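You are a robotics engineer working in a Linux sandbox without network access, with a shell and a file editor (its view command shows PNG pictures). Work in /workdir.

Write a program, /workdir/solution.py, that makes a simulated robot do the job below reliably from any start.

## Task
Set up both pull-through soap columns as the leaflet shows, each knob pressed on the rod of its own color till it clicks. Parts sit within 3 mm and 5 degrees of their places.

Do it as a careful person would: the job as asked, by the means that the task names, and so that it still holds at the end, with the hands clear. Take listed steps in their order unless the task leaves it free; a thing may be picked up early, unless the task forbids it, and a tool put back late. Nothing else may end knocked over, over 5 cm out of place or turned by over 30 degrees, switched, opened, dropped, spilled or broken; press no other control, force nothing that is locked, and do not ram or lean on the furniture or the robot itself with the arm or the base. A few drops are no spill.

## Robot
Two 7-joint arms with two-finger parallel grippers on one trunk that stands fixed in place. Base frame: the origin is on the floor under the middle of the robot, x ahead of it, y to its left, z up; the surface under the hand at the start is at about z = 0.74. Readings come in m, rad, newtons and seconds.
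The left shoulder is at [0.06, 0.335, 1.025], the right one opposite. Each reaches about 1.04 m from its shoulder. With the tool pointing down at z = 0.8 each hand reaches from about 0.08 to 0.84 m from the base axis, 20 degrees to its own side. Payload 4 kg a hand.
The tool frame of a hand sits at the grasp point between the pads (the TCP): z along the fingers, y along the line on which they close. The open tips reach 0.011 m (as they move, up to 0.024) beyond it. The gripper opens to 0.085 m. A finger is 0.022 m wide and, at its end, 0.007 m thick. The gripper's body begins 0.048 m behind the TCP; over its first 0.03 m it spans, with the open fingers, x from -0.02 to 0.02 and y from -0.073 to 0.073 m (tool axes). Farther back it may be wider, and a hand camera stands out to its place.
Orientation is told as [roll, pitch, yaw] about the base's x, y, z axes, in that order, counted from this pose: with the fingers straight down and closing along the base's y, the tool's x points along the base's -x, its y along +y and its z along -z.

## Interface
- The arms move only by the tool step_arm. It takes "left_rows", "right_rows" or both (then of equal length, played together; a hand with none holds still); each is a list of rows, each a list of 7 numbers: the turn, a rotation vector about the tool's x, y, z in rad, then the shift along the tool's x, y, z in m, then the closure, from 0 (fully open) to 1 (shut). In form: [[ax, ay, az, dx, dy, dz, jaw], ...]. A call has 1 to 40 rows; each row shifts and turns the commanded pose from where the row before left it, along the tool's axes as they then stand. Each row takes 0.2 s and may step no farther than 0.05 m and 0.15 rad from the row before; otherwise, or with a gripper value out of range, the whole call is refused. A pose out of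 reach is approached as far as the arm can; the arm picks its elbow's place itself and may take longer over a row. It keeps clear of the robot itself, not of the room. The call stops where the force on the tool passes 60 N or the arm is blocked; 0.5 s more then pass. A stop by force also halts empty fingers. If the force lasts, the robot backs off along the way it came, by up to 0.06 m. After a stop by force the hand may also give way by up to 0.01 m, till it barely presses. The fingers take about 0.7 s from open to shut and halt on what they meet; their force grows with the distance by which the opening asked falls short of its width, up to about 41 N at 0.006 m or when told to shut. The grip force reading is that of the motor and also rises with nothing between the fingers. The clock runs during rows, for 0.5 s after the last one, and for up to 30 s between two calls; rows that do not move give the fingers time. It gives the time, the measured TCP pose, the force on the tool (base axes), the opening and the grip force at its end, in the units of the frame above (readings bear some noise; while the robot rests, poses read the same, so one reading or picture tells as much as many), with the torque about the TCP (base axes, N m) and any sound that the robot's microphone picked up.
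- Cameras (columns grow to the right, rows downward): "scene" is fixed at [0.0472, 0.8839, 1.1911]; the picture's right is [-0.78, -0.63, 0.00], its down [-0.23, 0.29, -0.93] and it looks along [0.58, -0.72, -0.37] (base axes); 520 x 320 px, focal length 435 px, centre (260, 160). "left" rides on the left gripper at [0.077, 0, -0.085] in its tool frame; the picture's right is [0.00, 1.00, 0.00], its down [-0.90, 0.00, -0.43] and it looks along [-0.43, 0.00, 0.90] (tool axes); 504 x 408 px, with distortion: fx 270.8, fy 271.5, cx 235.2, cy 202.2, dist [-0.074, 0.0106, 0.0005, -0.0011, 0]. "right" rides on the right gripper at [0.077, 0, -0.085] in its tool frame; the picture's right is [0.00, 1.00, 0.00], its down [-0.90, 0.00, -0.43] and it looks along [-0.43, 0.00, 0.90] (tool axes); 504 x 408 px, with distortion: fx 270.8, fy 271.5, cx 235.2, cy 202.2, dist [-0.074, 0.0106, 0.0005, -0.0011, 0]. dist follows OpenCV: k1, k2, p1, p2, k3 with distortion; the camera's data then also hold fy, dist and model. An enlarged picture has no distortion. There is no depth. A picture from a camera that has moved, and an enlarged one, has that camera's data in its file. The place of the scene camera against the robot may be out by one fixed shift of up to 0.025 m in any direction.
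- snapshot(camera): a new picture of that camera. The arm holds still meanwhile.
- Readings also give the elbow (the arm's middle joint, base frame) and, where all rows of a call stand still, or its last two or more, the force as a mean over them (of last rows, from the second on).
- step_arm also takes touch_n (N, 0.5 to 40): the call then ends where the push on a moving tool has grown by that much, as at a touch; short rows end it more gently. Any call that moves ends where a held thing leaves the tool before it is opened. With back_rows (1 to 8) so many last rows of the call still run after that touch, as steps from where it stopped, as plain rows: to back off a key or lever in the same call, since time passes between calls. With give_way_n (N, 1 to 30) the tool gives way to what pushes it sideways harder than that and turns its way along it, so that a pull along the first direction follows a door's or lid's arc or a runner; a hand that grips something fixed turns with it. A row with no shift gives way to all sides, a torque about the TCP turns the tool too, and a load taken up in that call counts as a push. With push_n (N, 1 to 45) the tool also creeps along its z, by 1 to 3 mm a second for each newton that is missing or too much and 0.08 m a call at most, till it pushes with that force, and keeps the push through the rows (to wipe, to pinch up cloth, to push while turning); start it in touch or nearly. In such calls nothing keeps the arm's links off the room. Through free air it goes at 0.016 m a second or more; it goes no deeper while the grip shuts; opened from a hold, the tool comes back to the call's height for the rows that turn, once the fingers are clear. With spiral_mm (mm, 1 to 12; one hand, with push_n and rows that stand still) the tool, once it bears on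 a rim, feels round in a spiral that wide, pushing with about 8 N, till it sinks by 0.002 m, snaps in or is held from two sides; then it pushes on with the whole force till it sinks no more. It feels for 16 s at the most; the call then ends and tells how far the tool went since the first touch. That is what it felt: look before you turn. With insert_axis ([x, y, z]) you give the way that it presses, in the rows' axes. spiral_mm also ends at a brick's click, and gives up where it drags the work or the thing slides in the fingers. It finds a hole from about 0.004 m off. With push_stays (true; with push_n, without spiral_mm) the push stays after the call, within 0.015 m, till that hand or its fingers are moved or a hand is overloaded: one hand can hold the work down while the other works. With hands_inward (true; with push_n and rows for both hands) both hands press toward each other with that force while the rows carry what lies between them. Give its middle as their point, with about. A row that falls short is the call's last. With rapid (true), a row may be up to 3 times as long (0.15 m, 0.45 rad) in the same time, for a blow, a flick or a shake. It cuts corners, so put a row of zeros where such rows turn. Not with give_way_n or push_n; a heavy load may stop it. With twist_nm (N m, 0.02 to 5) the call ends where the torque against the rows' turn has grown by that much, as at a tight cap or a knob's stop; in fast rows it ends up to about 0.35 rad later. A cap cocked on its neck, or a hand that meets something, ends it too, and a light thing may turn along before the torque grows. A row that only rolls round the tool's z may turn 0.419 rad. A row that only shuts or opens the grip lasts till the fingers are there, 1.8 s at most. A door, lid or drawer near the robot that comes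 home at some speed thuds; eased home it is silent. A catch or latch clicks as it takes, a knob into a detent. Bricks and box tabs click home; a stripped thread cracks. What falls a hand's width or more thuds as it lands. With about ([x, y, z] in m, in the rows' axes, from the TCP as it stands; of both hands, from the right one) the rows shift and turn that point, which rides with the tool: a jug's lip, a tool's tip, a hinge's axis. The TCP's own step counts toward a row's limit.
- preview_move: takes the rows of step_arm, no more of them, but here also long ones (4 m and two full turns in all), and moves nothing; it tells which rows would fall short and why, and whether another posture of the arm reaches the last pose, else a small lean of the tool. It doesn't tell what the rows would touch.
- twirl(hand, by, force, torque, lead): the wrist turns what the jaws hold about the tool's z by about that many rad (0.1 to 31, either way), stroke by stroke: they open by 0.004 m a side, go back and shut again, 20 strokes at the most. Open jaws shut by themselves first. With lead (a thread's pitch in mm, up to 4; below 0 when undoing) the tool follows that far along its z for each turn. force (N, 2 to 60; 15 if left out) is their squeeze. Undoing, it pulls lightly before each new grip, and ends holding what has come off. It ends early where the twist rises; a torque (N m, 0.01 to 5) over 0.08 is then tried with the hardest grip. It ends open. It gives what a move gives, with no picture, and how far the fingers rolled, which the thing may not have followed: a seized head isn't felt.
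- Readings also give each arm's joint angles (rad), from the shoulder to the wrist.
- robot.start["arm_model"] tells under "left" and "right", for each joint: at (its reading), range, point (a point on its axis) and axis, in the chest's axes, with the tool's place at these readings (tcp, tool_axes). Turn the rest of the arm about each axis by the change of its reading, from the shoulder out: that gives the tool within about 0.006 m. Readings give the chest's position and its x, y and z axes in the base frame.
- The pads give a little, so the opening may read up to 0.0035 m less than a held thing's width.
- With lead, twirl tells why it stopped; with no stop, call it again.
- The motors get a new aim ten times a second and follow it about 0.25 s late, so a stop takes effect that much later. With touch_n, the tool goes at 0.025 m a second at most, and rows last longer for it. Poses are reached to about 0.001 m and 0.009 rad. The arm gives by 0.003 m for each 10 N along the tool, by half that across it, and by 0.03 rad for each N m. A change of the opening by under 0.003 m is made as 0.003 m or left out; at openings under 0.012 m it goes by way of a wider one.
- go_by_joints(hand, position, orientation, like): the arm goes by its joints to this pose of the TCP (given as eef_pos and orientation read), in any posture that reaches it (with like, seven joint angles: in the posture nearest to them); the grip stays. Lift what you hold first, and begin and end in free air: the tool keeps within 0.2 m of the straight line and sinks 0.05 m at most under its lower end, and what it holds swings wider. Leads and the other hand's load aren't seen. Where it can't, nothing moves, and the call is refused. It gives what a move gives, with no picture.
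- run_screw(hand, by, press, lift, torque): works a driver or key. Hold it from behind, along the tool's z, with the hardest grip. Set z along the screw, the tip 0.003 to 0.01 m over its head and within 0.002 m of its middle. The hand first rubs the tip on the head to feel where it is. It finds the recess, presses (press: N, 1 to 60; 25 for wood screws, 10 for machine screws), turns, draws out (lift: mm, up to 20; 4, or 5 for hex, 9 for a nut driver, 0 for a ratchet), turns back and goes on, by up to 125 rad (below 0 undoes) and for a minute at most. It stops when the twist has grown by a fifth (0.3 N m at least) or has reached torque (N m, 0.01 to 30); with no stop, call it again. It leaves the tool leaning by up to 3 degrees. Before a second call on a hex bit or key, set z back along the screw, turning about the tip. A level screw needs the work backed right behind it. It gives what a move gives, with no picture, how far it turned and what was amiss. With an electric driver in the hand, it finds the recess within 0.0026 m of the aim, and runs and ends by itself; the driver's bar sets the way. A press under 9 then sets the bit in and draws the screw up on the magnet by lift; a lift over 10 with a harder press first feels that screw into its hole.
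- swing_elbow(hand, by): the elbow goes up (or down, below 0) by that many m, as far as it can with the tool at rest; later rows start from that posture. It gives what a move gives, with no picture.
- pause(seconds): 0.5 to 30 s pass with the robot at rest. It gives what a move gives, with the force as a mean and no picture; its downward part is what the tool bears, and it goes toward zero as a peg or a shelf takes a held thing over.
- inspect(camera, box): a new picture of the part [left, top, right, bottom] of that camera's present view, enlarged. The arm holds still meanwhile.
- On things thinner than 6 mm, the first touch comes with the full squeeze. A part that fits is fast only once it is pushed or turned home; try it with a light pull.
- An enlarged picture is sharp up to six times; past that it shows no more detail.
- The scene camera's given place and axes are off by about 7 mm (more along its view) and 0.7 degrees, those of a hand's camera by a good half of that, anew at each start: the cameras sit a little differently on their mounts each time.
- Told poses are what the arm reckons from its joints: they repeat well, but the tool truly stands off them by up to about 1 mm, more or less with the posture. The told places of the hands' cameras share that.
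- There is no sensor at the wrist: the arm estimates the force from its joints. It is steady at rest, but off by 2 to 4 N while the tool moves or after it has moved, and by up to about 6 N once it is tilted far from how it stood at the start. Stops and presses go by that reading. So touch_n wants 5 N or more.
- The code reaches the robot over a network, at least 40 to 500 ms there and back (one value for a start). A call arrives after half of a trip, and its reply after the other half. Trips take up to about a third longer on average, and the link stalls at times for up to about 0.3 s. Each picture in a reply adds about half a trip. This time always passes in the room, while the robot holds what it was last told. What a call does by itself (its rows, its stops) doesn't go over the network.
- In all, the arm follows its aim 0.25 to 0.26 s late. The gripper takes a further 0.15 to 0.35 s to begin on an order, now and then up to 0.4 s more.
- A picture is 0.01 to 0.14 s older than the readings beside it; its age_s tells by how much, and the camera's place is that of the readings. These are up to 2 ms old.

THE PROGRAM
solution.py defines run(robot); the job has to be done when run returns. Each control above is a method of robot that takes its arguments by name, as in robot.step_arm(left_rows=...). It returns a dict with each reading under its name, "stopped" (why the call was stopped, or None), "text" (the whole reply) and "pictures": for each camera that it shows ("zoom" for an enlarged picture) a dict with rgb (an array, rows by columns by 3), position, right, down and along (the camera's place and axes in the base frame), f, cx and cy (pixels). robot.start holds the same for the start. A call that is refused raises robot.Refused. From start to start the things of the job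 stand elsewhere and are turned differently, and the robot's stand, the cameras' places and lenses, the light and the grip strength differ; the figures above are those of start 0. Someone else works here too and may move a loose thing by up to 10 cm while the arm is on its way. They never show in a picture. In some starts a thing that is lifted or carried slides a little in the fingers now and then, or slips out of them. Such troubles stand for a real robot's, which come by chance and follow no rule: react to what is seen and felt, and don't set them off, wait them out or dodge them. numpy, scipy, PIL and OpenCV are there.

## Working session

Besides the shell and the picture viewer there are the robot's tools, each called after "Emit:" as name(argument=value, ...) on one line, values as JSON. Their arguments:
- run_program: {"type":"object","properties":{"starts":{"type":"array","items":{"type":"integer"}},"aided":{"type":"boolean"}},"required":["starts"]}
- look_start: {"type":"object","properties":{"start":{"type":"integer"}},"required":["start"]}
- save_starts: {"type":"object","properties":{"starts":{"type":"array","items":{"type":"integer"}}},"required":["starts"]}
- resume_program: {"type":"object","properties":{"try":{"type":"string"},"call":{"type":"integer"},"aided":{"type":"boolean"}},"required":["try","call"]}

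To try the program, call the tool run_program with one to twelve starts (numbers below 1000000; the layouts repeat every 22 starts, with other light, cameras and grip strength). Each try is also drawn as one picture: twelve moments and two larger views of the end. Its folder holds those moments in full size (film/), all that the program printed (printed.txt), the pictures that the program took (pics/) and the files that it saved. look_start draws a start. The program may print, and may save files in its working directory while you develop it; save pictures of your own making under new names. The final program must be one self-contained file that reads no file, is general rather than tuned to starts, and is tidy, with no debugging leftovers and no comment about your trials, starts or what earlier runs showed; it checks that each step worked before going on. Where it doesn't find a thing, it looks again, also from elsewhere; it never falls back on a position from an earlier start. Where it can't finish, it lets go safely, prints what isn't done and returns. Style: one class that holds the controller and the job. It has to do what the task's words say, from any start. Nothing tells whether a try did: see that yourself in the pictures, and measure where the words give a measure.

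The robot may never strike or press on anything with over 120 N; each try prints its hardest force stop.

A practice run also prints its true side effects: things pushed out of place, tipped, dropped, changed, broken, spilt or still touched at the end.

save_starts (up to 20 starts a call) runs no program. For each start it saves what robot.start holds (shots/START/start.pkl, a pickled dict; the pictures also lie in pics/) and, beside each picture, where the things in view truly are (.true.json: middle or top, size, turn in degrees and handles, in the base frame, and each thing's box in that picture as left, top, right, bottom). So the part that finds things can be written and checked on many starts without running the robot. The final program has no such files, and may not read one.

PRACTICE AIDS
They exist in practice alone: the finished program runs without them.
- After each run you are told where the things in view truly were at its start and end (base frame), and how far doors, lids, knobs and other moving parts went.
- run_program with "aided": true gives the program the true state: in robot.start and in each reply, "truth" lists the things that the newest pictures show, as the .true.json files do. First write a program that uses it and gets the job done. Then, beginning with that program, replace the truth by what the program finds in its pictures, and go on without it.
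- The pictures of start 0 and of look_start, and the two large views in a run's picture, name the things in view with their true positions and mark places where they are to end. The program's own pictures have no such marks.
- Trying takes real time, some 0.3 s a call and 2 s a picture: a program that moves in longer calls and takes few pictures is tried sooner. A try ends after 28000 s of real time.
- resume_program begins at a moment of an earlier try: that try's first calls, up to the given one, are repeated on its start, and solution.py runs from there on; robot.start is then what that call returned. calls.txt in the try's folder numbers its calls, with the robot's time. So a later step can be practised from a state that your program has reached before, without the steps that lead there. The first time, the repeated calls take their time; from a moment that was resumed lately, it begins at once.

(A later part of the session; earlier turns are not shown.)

Emit:
run_program(starts=[15,16,3,4,6,9,10,19], aided=true)

```text
start 15: the program ran to its end; ended at 874 s after 624 calls; force stops 0; side effects: none; picture: runs/013_start15/film.png
truly, at the start (base frame, m): column stand middle [0.584, 0.021, 0.777], turned -164.0 degrees; double ring yoke middle [0.716, 0.34, 0.75], turned 6.0 degrees; end cup middle [0.415, 0.292, 0.756], turned 3.0 degrees; column tube middle [0.554, 0.422, 0.79], turned 97.0 degrees; pink disc rod middle [0.62, 0.195, 0.809], turned 71.0 degrees; spoked rod guide middle [0.399, 0.392, 0.753], turned 40.0 degrees; end cup middle [0.447, -0.155, 0.756], turned -129.0 degrees; column tube middle [0.669, -0.189, 0.791], turned -124.0 degrees; teal disc rod middle [0.576, -0.252, 0.809], turned -88.0 degrees; spoked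 rod guide middle [0.413, -0.258, 0.753], turned 41.0 degrees; pink knob middle [0.687, -0.386, 0.752], turned -22.0 degrees; teal knob middle [0.632, -0.284, 0.757], turned -180.0 degrees; right column parts board middle [0.568, -0.229, 0.746], turned -101.0 degrees; left column parts board middle [0.552, 0.301, 0.746], turned -88.0 degrees
truly, at the end (base frame, m): column stand middle [0.584, 0.021, 0.777], turned -164.0 degrees; double ring yoke middle [0.584, 0.022, 0.81], turned 16.0 degrees; end cup middle [0.646, 0.04, 0.767], turned -12.0 degrees; column tube middle [0.646, 0.039, 0.806], turned 96.0 degrees; pink disc rod middle [0.647, 0.039, 0.824], turned 72.0 degrees; spoked rod guide middle [0.647, 0.039, 0.852], turned 37.0 degrees; end cup middle [0.522, 0.004, 0.767], turned -127.0 degrees; column tube middle [0.522, 0.004, 0.806], turned -124.0 degrees; teal disc rod middle [0.521, 0.005, 0.824], turned -88.0 degrees; spoked rod guide middle [0.521, 0.005, 0.852], turned 41.0 degrees; pink knob middle [0.413, -0.034, 0.751], turned -77.0 degrees; teal knob middle [0.521, 0.005, 0.888], turned -180.0 degrees; left column parts board middle [0.552, 0.301, 0.746], turned -88.0 degrees; right column parts board middle [0.568, -0.229, 0.746], turned -101.0 degrees
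Mishap: the knob stuck 15 mm above its seat.
Mishap: the knob stuck 15 mm above its seat.
Mishap: the knob stuck 15 mm above its seat.
Mishap: the knob stuck 15 mm above its seat.
Mishap: the knob stuck 15 mm above its seat.
Mishap: the knob stuck 15 mm above its seat.
Mishap: no hand can take the knob from where it is.
Mishap: the knob stuck 15 mm above its seat.
Not done: pink knob.

start 16: the program ran to its end; ended at 975 s after 649 calls; force stops 0; side effects: none; picture: runs/013_start16/film.png
truly, at the start (base frame, m): column stand middle [0.648, -0.025, 0.777], turned 154.0 degrees; double ring yoke middle [0.726, 0.207, 0.75], turned -78.0 degrees; end cup middle [0.439, 0.263, 0.756], turned 73.0 degrees; column tube middle [0.589, 0.427, 0.791], turned 70.0 degrees; pink disc rod middle [0.682, 0.396, 0.809], turned 35.0 degrees; spoked rod guide middle [0.434, 0.42, 0.753], turned 169.0 degrees; end cup middle [0.504, -0.241, 0.756], turned 88.0 degrees; column tube middle [0.68, -0.362, 0.791], turned -67.0 degrees; teal disc rod middle [0.64, -0.263, 0.809], turned -131.0 degrees; spoked rod guide middle [0.462, -0.374, 0.753], turned 41.0 degrees; pink knob middle [0.539, -0.144, 0.752], turned 156.0 degrees; teal knob middle [0.566, -0.286, 0.757], turned 162.0 degrees; right column parts board middle [0.595, -0.282, 0.746], turned -97.0 degrees; left column parts board middle [0.576, 0.324, 0.746], turned -92.0 degrees
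truly, at the end (base frame, m): column stand middle [0.648, -0.025, 0.777], turned 154.0 degrees; double ring yoke middle [0.649, -0.026, 0.81], turned -26.0 degrees; end cup middle [0.591, 0.002, 0.767], turned 88.0 degrees; column tube middle [0.591, 0.002, 0.806], turned 70.0 degrees; pink disc rod middle [0.591, 0.001, 0.824], turned 34.0 degrees; spoked rod guide middle [0.591, 0.001, 0.852], turned 167.0 degrees; end cup middle [0.706, -0.053, 0.767], turned 88.0 degrees; column tube middle [0.706, -0.053, 0.806], turned -52.0 degrees; teal disc rod middle [0.707, -0.053, 0.824], turned -132.0 degrees; spoked rod guide middle [0.707, -0.053, 0.852], turned 71.0 degrees; pink knob middle [0.46, 0.0, 0.751], turned 164.0 degrees; teal knob middle [0.707, -0.053, 0.888], turned 162.0 degrees; left column parts board middle [0.576, 0.324, 0.746], turned -92.0 degrees; right column parts board middle [0.595, -0.282, 0.746], turned -97.0 degrees
Mishap: the knob was not seen at the same place twice.
Mishap: no hand can take the knob from where it is.
Mishap: the knob stuck 14 mm above its seat.
Mishap: the knob stuck 14 mm above its seat.
Mishap: the knob stuck 14 mm above its seat.
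Mishap: the knob stuck 14 mm above its seat.
Mishap: the knob stuck 14 mm above its seat.
Mishap: the knob stuck 14 mm above its seat.
Not done: pink knob.

start 3: the program ran to its end; ended at 485 s after 336 calls; force stops 0; side effects: none; picture: runs/013_start3/film.png
truly, at the start (base frame, m): column stand middle [0.593, -0.04, 0.777], turned -2.0 degrees; double ring yoke middle [0.688, 0.313, 0.75], turned 96.0 degrees; end cup middle [0.418, 0.141, 0.755], turned 67.0 degrees; column tube middle [0.482, 0.371, 0.791], turned -101.0 degrees; pink disc rod middle [0.515, 0.18, 0.809], turned 103.0 degrees; spoked rod guide middle [0.394, 0.355, 0.753], turned 37.0 degrees; end cup middle [0.39, -0.268, 0.755], turned 151.0 degrees; column tube middle [0.697, -0.275, 0.791], turned 155.0 degrees; teal disc rod middle [0.454, -0.387, 0.809], turned 46.0 degrees; spoked rod guide middle [0.645, -0.369, 0.753], turned -86.0 degrees; pink knob middle [0.518, -0.413, 0.757], turned -59.0 degrees; teal knob middle [0.622, -0.215, 0.757], turned -46.0 degrees; right column parts board middle [0.554, -0.304, 0.746], turned -86.0 degrees; left column parts board middle [0.534, 0.293, 0.746], turned -74.0 degrees
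truly, at the end (base frame, m): column stand middle [0.593, -0.04, 0.777], turned -2.0 degrees; double ring yoke middle [0.594, -0.039, 0.81], turned 178.0 degrees; end cup middle [0.53, -0.037, 0.767], turned 67.0 degrees; column tube middle [0.531, -0.037, 0.806], turned -101.0 degrees; pink disc rod middle [0.531, -0.037, 0.824], turned 103.0 degrees; spoked rod guide middle [0.532, -0.037, 0.852], turned 35.0 degrees; end cup middle [0.658, -0.042, 0.767], turned 165.0 degrees; column tube middle [0.658, -0.042, 0.806], turned 155.0 degrees; teal disc rod middle [0.659, -0.042, 0.824], turned 76.0 degrees; spoked rod guide middle [0.659, -0.042, 0.852], turned -87.0 degrees; pink knob middle [0.531, -0.037, 0.888], turned -60.0 degrees; teal knob middle [0.659, -0.042, 0.888], turned -46.0 degrees; left column parts board middle [0.534, 0.293, 0.746], turned -74.0 degrees; right column parts board middle [0.554, -0.304, 0.746], turned -86.0 degrees
Both columns are set up.

start 4: the program ran to its end; ended at 882 s after 631 calls; force stops 0; side effects: none; picture: runs/013_start4/film.png
truly, at the start (base frame, m): column stand middle [0.546, -0.089, 0.777], turned -78.0 degrees; double ring yoke middle [0.582, 0.155, 0.75], turned 89.0 degrees; end cup middle [0.482, 0.209, 0.756], turned 65.0 degrees; column tube middle [0.437, 0.319, 0.789], turned 162.0 degrees; pink disc rod middle [0.453, 0.092, 0.809], turned -16.0 degrees; spoked rod guide middle [0.286, 0.266, 0.753], turned 85.0 degrees; end cup middle [0.393, -0.299, 0.756], turned -2.0 degrees; column tube middle [0.467, -0.384, 0.791], turned 147.0 degrees; teal disc rod middle [0.505, -0.271, 0.809], turned -128.0 degrees; spoked rod guide middle [0.32, -0.468, 0.753],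 turned 58.0 degrees; pink knob middle [0.493, -0.455, 0.757], turned -74.0 degrees; teal knob middle [0.419, -0.492, 0.754], turned -157.0 degrees; right column parts board middle [0.463, -0.375, 0.746], turned -93.0 degrees; left column parts board middle [0.425, 0.195, 0.746], turned -96.0 degrees
truly, at the end (base frame, m): column stand middle [0.546, -0.089, 0.777], turned -78.0 degrees; double ring yoke middle [0.546, -0.09, 0.81], turned 102.0 degrees; end cup middle [0.533, -0.027, 0.767], turned 110.0 degrees; column tube middle [0.437, 0.319, 0.789], turned 162.0 degrees; pink disc rod middle [0.453, 0.092, 0.809], turned -16.0 degrees; spoked rod guide middle [0.286, 0.266, 0.753], turned 85.0 degrees; end cup middle [0.56, -0.152, 0.767], turned -2.0 degrees; column tube middle [0.467, -0.384, 0.791], turned 147.0 degrees; teal disc rod middle [0.505, -0.271, 0.809], turned -128.0 degrees; spoked rod guide middle [0.32, -0.468, 0.753], turned 58.0 degrees; pink knob middle [0.493, -0.455, 0.757], turned -74.0 degrees; teal knob middle [0.419, -0.492, 0.754], turned -157.0 degrees; right column parts board middle [0.463, -0.375, 0.746], turned -93.0 degrees; left column parts board middle [0.425, 0.195, 0.746], turned -96.0 degrees
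Mishap: no hand can take the tube from where it is.
Mishap: no hand can take the tube from where it is.
Mishap: no hand can take the tube from where it is.
Mishap: no hand can take the tube from where it is.
Mishap: no hand can take the tube from where it is.
Mishap: no hand can take the tube from where it is.
Mishap: no hand can take the tube from where it is.
Mishap: no hand can take the tube from where it is.
Mishap: no hand can take the tube from where it is.
Mishap: no hand can take the tube from where it is.
Mishap: no hand can take the tube from where it is.
Mishap: no hand can take the tube from where it is.
Not done: tube, tube, teal rod, pink rod, white guide, white guide, teal knob, pink knob.

start 6: the program ran to its end; ended at 509 s after 342 calls; force stops 0; side effects: none; picture: runs/013_start6/film.png
truly, at the start (base frame, m): column stand middle [0.573, 0.121, 0.777], turned 108.0 degrees; double ring yoke middle [0.633, 0.478, 0.75], turned -122.0 degrees; end cup middle [0.388, 0.301, 0.756], turned 105.0 degrees; column tube middle [0.488, 0.505, 0.791], turned 56.0 degrees; pink disc rod middle [0.506, 0.352, 0.809], turned -88.0 degrees; spoked rod guide middle [0.593, 0.324, 0.753], turned -157.0 degrees; end cup middle [0.395, -0.083, 0.756], turned -178.0 degrees; column tube middle [0.577, -0.188, 0.791], turned -32.0 degrees; teal disc rod middle [0.563, -0.075, 0.809], turned -4.0 degrees; spoked rod guide middle [0.369, -0.256, 0.752], turned 170.0 degrees; pink knob middle [0.641, -0.069, 0.757], turned -152.0 degrees; teal knob middle [0.462, -0.229, 0.757], turned 7.0 degrees; right column parts board middle [0.527, -0.16, 0.746], turned -89.0 degrees; left column parts board middle [0.504, 0.402, 0.746],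 turned -88.0 degrees
truly, at the end (base frame, m): column stand middle [0.573, 0.121, 0.777], turned 108.0 degrees; double ring yoke middle [0.573, 0.12, 0.81], turned -72.0 degrees; end cup middle [0.554, 0.182, 0.767], turned 120.0 degrees; column tube middle [0.554, 0.181, 0.806], turned 56.0 degrees; pink disc rod middle [0.554, 0.182, 0.824], turned -88.0 degrees; spoked rod guide middle [0.554, 0.182, 0.852], turned -156.0 degrees; end cup middle [0.593, 0.06, 0.767], turned -178.0 degrees; column tube middle [0.593, 0.059, 0.806], turned -32.0 degrees; teal disc rod middle [0.593, 0.06, 0.824], turned -3.0 degrees; spoked rod guide middle [0.592, 0.06, 0.852], turned 170.0 degrees; pink knob middle [0.554, 0.182, 0.888], turned -152.0 degrees; left column parts board middle [0.504, 0.402, 0.746], turned -88.0 degrees
Both columns are set up.

start 9: the program ran to its end; ended at 1342 s after 657 calls; force stops 0; side effects: none; picture: runs/013_start9/film.png
truly, at the start (base frame, m): column stand middle [0.542, -0.052, 0.777], turned 11.0 degrees; double ring yoke middle [0.611, 0.363, 0.75], turned 38.0 degrees; end cup middle [0.384, 0.219, 0.756], turned 69.0 degrees; column tube middle [0.437, 0.413, 0.791], turned -26.0 degrees; pink disc rod middle [0.589, 0.242, 0.809], turned -3.0 degrees; spoked rod guide middle [0.339, 0.314, 0.753], turned 97.0 degrees; end cup middle [0.411, -0.309, 0.756], turned -167.0 degrees; column tube middle [0.631, -0.361, 0.791], turned -21.0 degrees; teal disc rod middle [0.606, -0.269, 0.809], turned 9.0 degrees; spoked rod guide middle [0.508, -0.382, 0.753], turned 41.0 degrees; pink knob middle [0.524, -0.301, 0.757], turned 20.0 degrees; teal knob middle [0.606, -0.177, 0.757], turned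 -97.0 degrees; right column parts board middle [0.507, -0.289, 0.746], turned -77.0 degrees; left column parts board middle [0.464, 0.312, 0.746], turned -84.0 degrees
truly, at the end (base frame, m): column stand middle [0.542, -0.052, 0.777], turned 11.0 degrees; double ring yoke middle [0.542, -0.052, 0.81], turned 11.0 degrees; end cup middle [0.605, -0.041, 0.767], turned 70.0 degrees; column tube middle [0.437, 0.413, 0.791], turned -26.0 degrees; pink disc rod middle [0.589, 0.242, 0.809], turned -3.0 degrees; spoked rod guide middle [0.339, 0.314, 0.753], turned 97.0 degrees; end cup middle [0.478, -0.064, 0.767], turned -137.0 degrees; column tube middle [0.631, -0.361, 0.791], turned -21.0 degrees; teal disc rod middle [0.606, -0.269, 0.809], turned 9.0 degrees; spoked rod guide middle [0.508, -0.382, 0.753], turned 41.0 degrees; pink knob middle [0.524, -0.301, 0.757], turned 20.0 degrees; teal knob middle [0.606, -0.177, 0.757], turned -97.0 degrees; left column parts board middle [0.464, 0.312, 0.746], turned -84.0 degrees; right column parts board middle [0.507, -0.289, 0.746], turned -77.0 degrees
Mishap: no hand can take the tube from where it is.
Mishap: no hand can take the tube from where it is.
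Mishap: no hand can take the tube from where it is.
Mishap: the tube is no longer where it was.
Mishap: no hand can take the tube from where it is.
Mishap: no hand can take the tube from where it is.
Mishap: no hand can take the tube from where it is.
Mishap: the right hand was stopped: the pose is out of reach.
Mishap: no hand can take the tube from where it is.
Mishap: no hand can take the tube from where it is.
Mishap: the tube is not in the grip.
Mishap: the right hand was stopped: the pose is out of reach.
Not done: tube, tube, teal rod, pink rod, white guide, white guide, teal knob, pink knob.

start 10: the program ran to its end; ended at 630 s after 389 calls; force stops 0; side effects: none; picture: runs/013_start10/film.png
truly, at the start (base frame, m): column stand middle [0.548, -0.082, 0.777], turned -145.0 degrees; double ring yoke middle [0.624, 0.272, 0.75], turned 93.0 degrees; end cup middle [0.394, 0.205, 0.756], turned -135.0 degrees; column tube middle [0.488, 0.245, 0.791], turned 172.0 degrees; pink disc rod middle [0.488, 0.327, 0.809], turned -145.0 degrees; spoked rod guide middle [0.374, 0.287, 0.753], turned 106.0 degrees; end cup middle [0.638, -0.295, 0.756], turned -28.0 degrees; column tube middle [0.474, -0.392, 0.791], turned -102.0 degrees; teal disc rod middle [0.533, -0.284, 0.809], turned 168.0 degrees; spoked rod guide middle [0.369, -0.461, 0.753], turned 93.0 degrees; pink knob middle [0.349, -0.336, 0.757], turned -52.0 degrees; teal knob middle [0.586, -0.468, 0.757], turned 9.0 degrees; right column parts board middle [0.502, -0.384, 0.746], turned -88.0 degrees; left column parts board middle [0.507, 0.224, 0.746], turned -73.0 degrees
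truly, at the end (base frame, m): column stand middle [0.548, -0.082, 0.777], turned -145.0 degrees; double ring yoke middle [0.549, -0.082, 0.81], turned 35.0 degrees; end cup middle [0.601, -0.045, 0.767], turned -150.0 degrees; column tube middle [0.601, -0.045, 0.806], turned 173.0 degrees; pink disc rod middle [0.601, -0.045, 0.824], turned -143.0 degrees; spoked rod guide middle [0.601, -0.045, 0.852], turned 102.0 degrees; end cup middle [0.496, -0.118, 0.767], turned -27.0 degrees; column tube middle [0.496, -0.118, 0.806], turned -103.0 degrees; teal disc rod middle [0.496, -0.118, 0.824], turned 171.0 degrees; spoked rod guide middle [0.497, -0.117, 0.852], turned 100.0 degrees; pink knob middle [0.601, -0.045, 0.888], turned -49.0 degrees; teal knob middle [0.496, -0.118, 0.888], turned 4.0 degrees; right column parts board middle [0.502, -0.384, 0.746], turned -88.0 degrees; left column parts board middle [0.507, 0.224, 0.746], turned -73.0 degrees
Mishap: the guide slipped out of the right hand.
Both columns are set up.

start 19: the program ran to its end; ended at 545 s after 343 calls; force stops 0; side effects: none; picture: runs/013_start19/film.png
truly, at the start (base frame, m): column stand middle [0.428, -0.114, 0.777], turned -10.0 degrees; double ring yoke middle [0.553, 0.318, 0.75], turned 43.0 degrees; end cup middle [0.323, 0.108, 0.755], turned 151.0 degrees; column tube middle [0.377, 0.312, 0.791], turned -97.0 degrees; pink disc rod middle [0.42, 0.188, 0.809], turned -83.0 degrees; spoked rod guide middle [0.27, 0.296, 0.753], turned 4.0 degrees; end cup middle [0.267, -0.253, 0.756], turned 109.0 degrees; column tube middle [0.379, -0.411, 0.791], turned -6.0 degrees; teal disc rod middle [0.3, -0.373, 0.809], turned 42.0 degrees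; spoked rod guide middle [0.508, -0.382, 0.753], turned -118.0 degrees; pink knob middle [0.546, -0.253, 0.757], turned 154.0 degrees; teal knob middle [0.467, -0.457, 0.757], turned -21.0 degrees; right column parts board middle [0.406, -0.353, 0.746], turned -93.0 degrees; left column parts board middle [0.414, 0.238, 0.746], turned -83.0 degrees; column mould leaflet middle [0.75, -0.128, 0.873], turned -85.0 degrees
truly, at the end (base frame, m): column stand middle [0.428, -0.114, 0.777], turned -10.0 degrees; double ring yoke middle [0.427, -0.113, 0.81], turned -10.0 degrees; end cup middle [0.364, -0.103, 0.767], turned 151.0 degrees; column tube middle [0.364, -0.102, 0.806], turned -92.0 degrees; pink disc rod middle [0.363, -0.101, 0.824], turned -82.0 degrees; spoked rod guide middle [0.364, -0.101, 0.852], turned 3.0 degrees; end cup middle [0.491, -0.124, 0.767], turned 108.0 degrees; column tube middle [0.49, -0.123, 0.806], turned -6.0 degrees; teal disc rod middle [0.489, -0.123, 0.824], turned 41.0 degrees; spoked rod guide middle [0.49, -0.123, 0.852], turned -119.0 degrees; pink knob middle [0.363, -0.101, 0.888], turned 155.0 degrees; teal knob middle [0.489, -0.123, 0.888], turned -22.0 degrees; right column parts board middle [0.406, -0.353, 0.746], turned -93.0 degrees; left column parts board middle [0.414, 0.238, 0.746], turned -83.0 degrees
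Both columns are set up.
```

```bash
cd /workdir; sort -k4 -n /tmp/mem.log | tail -1; for n in 15 16; do grep -A400 "advance knob pink" runs/013_start$n/log.txt | grep -E "measure|plan|TRUTH|TROUBLE" | head -19 | cut -c1-150; done; for n in 4 9; do grep -m3 -E "^   tube" runs/013_start$n/log.txt; grep -m7 -E "(find|measure|plan) tube" runs/013_start$n/log.txt| cut -c1-150; done
```

```text
07:15:45 Mem: 3984 1811 1820 13 582 2173 17
 469.2 plan knob right cost 1.48 lean 12 open 42 roll 1.7->2.4 seat [0.4s ev268]
 474.2 measure knob m0.80 [685.5, -394.9, 751.0] t80.4 h46.1 ERR [1, 1, 1] tilt 98 [1.3s ev286]
 474.2 plan knob right cost 2.07 lean 58 open 42 roll 1.9->1.7 spot [420.0, -40.0, 740.0] t0.0 h-140.7 [0.5s ev286]
 478.9   TRUTH thumb nut [0.692, -0.818, 0.746] 0
 478.9 measure knob m0.86 [684.9, -394.7, 751.7] t85.5 h54.2 ERR [0, 2, 0] tilt 98 [1.3s ev305]
 478.9 plan knob right cost 1.99 lean 58 open 42 roll 1.9->1.9 spot [420.0, -40.0, 740.0] t0.0 h-140.7 [0.5s ev305]
 493.0 measure_load knob m0.86 in tool [13.6, 0.2, -26.2] t57.8 h0.1 ERR [1, 0, 0] tilt 176 [0.1s ev306]
 497.1   TRUTH pink knob [0.42, -0.039, 0.751] 180
 505.3 plan knob left cost 1.16 lean 0 open 42 roll 1.7->1.3 seat [0.3s ev306]
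 509.3 measure knob m0.85 [422.3, -38.1, 742.2] t0.1 h-0.1 ERR [2, 1, 2] tilt 180 [1.2s ev324]
 509.3 plan knob left cost 1.36 lean 0 open 42 roll 1.1->0.8 seat [0.4s ev324]
 513.5 measure knob m0.83 [421.3, -38.7, 744.2] t0.2 h-0.2 ERR [1, 0, 4] tilt 180 [1.4s ev342]
 513.5 plan knob left cost 1.17 lean 0 open 42 roll 1.1->0.8 seat [0.6s ev342]
 527.1 measure_load knob m0.94 in tool [-0.7, 0.5, -28.8] t2.3 h-0.1 ERR [1, 1, 4] tilt 178 [0.1s ev344]
 538.2 TROUBLE RuntimeError('the knob stuck 15 mm above its seat')
 539.5 measure_load knob m0.95 in tool [-0.7, 0.4, -28.1] t2.6 h-0.1 ERR [1, 1, 4] tilt 179 [0.1s ev347]
 550.5 TROUBLE RuntimeError('the knob stuck 15 mm above its seat')
 555.3 measure_load knob m0.89 in tool [-1.0, 0.6, -28.1] t3.1 h-0.1 ERR [1, 1, 4] tilt 179 [0.1s ev349]
 559.0   TRUTH pink knob [0.421, -0.047, 0.752] 175
 492.2 plan knob right cost 0.62 lean 0 open 42 roll 0.7->0.9 seat [0.2s ev266]
 495.6 measure knob m0.85 [536.5, -153.8, 754.0] t82.3 h73.2 ERR [1, 0, 3] tilt 98 [1.4s ev284]
 495.6 plan knob right cost 1.56 lean 90 open 42 roll 2.2->1.4 spot [468.0, -6.7, 752.8] t91.0 h-39.9 [0.6s ev284]
 502.6 measure knob m0.91 [536.4, -153.6, 754.2] t94.9 h-62.2 ERR [1, 0, 1] tilt 98 [1.4s ev303]
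 509.4 plan knob left cost 4.57 lean 90 open 42 roll 1.9->3.1 spot [468.0, -6.7, 752.8] t91.0 h-39.9 [0.5s ev303]
 514.4 measure knob m0.76 [542.8, -135.7, 752.4] t88.5 h-165.7 ERR [0, -1, 1] tilt 98 [1.4s ev322]
 514.4 plan knob left cost 2.04 lean 90 open 42 roll 2.0->1.4 spot [468.0, 6.8, 752.8] t91.0 h40.3 [0.6s ev322]
 519.1 measure knob m0.86 [542.4, -135.6, 751.9] t83.8 h-46.2 ERR [-1, -1, 1] tilt 98 [1.4s ev341]
 527.4 plan knob right cost 36.30 lean 50 open 42 roll 5.1->5.1 spot [460.0, 0.0, 740.0] t0.0 h140.1 [0.5s ev341]
 537.3 measure knob m0.90 [544.0, -136.4, 752.1] t85.7 h-58.1 ERR [1, -2, 1] tilt 98 [1.4s ev360]
 549.8 plan knob left cost 20.07 lean 90 open 42 roll 1.9->1.4 spot [468.0, 6.8, 752.8] t91.0 h40.3 [0.8s ev360]
 554.9 measure knob m0.80 [542.7, -135.5, 752.3] t86.4 h-53.6 ERR [0, -1, 1] tilt 98 [1.4s ev379]
 554.9 plan knob left cost 2.71 lean 90 open 42 roll 1.9->1.4 spot [468.0, 6.8, 752.8] t91.0 h40.3 [0.6s ev379]
 559.5 measure knob m0.86 [542.2, -135.6, 751.9] t83.9 h-46.0 ERR [-1, -1, 1] tilt 98 [1.3s ev398]
 559.5 TROUBLE RuntimeError('the knob was not seen at the same place twice')
 594.4 plan knob right cost 1.37 lean 90 open 42 roll 2.4->4.6 spot [468.0, -6.7, 752.8] t91.0 h-39.9 [0.7s ev406]
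 605.3 measure knob m0.90 [536.2, -153.2, 754.0] t94.0 h-138.8 ERR [1, 0, 1] tilt 98 [1.5s ev425]
 605.3 plan knob right cost 1.32 lean 90 open 42 roll 2.4->1.4 spot [468.0, -6.7, 752.8] t91.0 h-39.9 [0.6s ev425]
 610.0 measure knob m0.91 [536.5, -153.3, 754.0] t95.4 h-65.0 ERR [1, 0, 1] tilt 98 [1.7s ev444]
   tube None m0.55 [467.1, -383.2, 745.4] t0.3 h0.0
   tube None m0.41 None [68.3s ev112]
   tube None m0.55 [467.8, -382.5, 745.7] t0.2 h0.0
  90.4 find tube m0.51 [467.4, -383.5, 745.1] t0.6 h-0.0 [2.9s ev71]
  90.4 find tube m0.41 [435.0, 310.1, 744.4] t11.1 h-0.4 [7.4s ev85]
 135.9 find tube NONE [7.0s ev102]
 208.6 find tube m0.59 [568.7, -143.0, 757.0] t31.6 h-0.1 [24.5s ev177]
 298.2 find tube NONE [3.0s ev236]
 346.9 measure tube m0.51 [554.1, -148.7, 741.3] t0.1 h2.3 ERR [87, 235, -5] tilt 0 [0.8s ev267]
 396.2 measure tube m0.51 [553.8, -149.1, 741.1] t0.1 h0.9 ERR [87, 235, -5] tilt 0 [0.8s ev297]
   tube None m0.50 [632.7, -362.4, 746.4] t0.2 h-0.0
   tube None m0.00 None [63.6s ev108]
   tube None m0.53 [632.3, -362.0, 746.5] t0.3 h-0.0
  91.3 find tube m0.44 [633.1, -362.1, 746.3] t0.2 h-0.0 [7.6s ev69]
  91.3 find tube NONE [7.3s ev83]
 132.3 find tube NONE [7.1s ev98]
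 209.7 find tube m0.44 [483.3, -112.9, 763.6] t65.4 h99.0 [23.6s ev194]
 243.7 find tube m0.40 [488.5, -51.8, 748.5] t29.5 h-3.1 [24.7s ev227]
 347.1 plan tube right cost 1.37 lean 0 open 69 roll 1.3->1.3 seat [0.4s ev289]
 350.6 measure tube m0.61 [511.6, -52.9, 758.2] t34.4 h-2.0 ERR [-144, 300, 4] tilt 0 [0.7s ev297]
```

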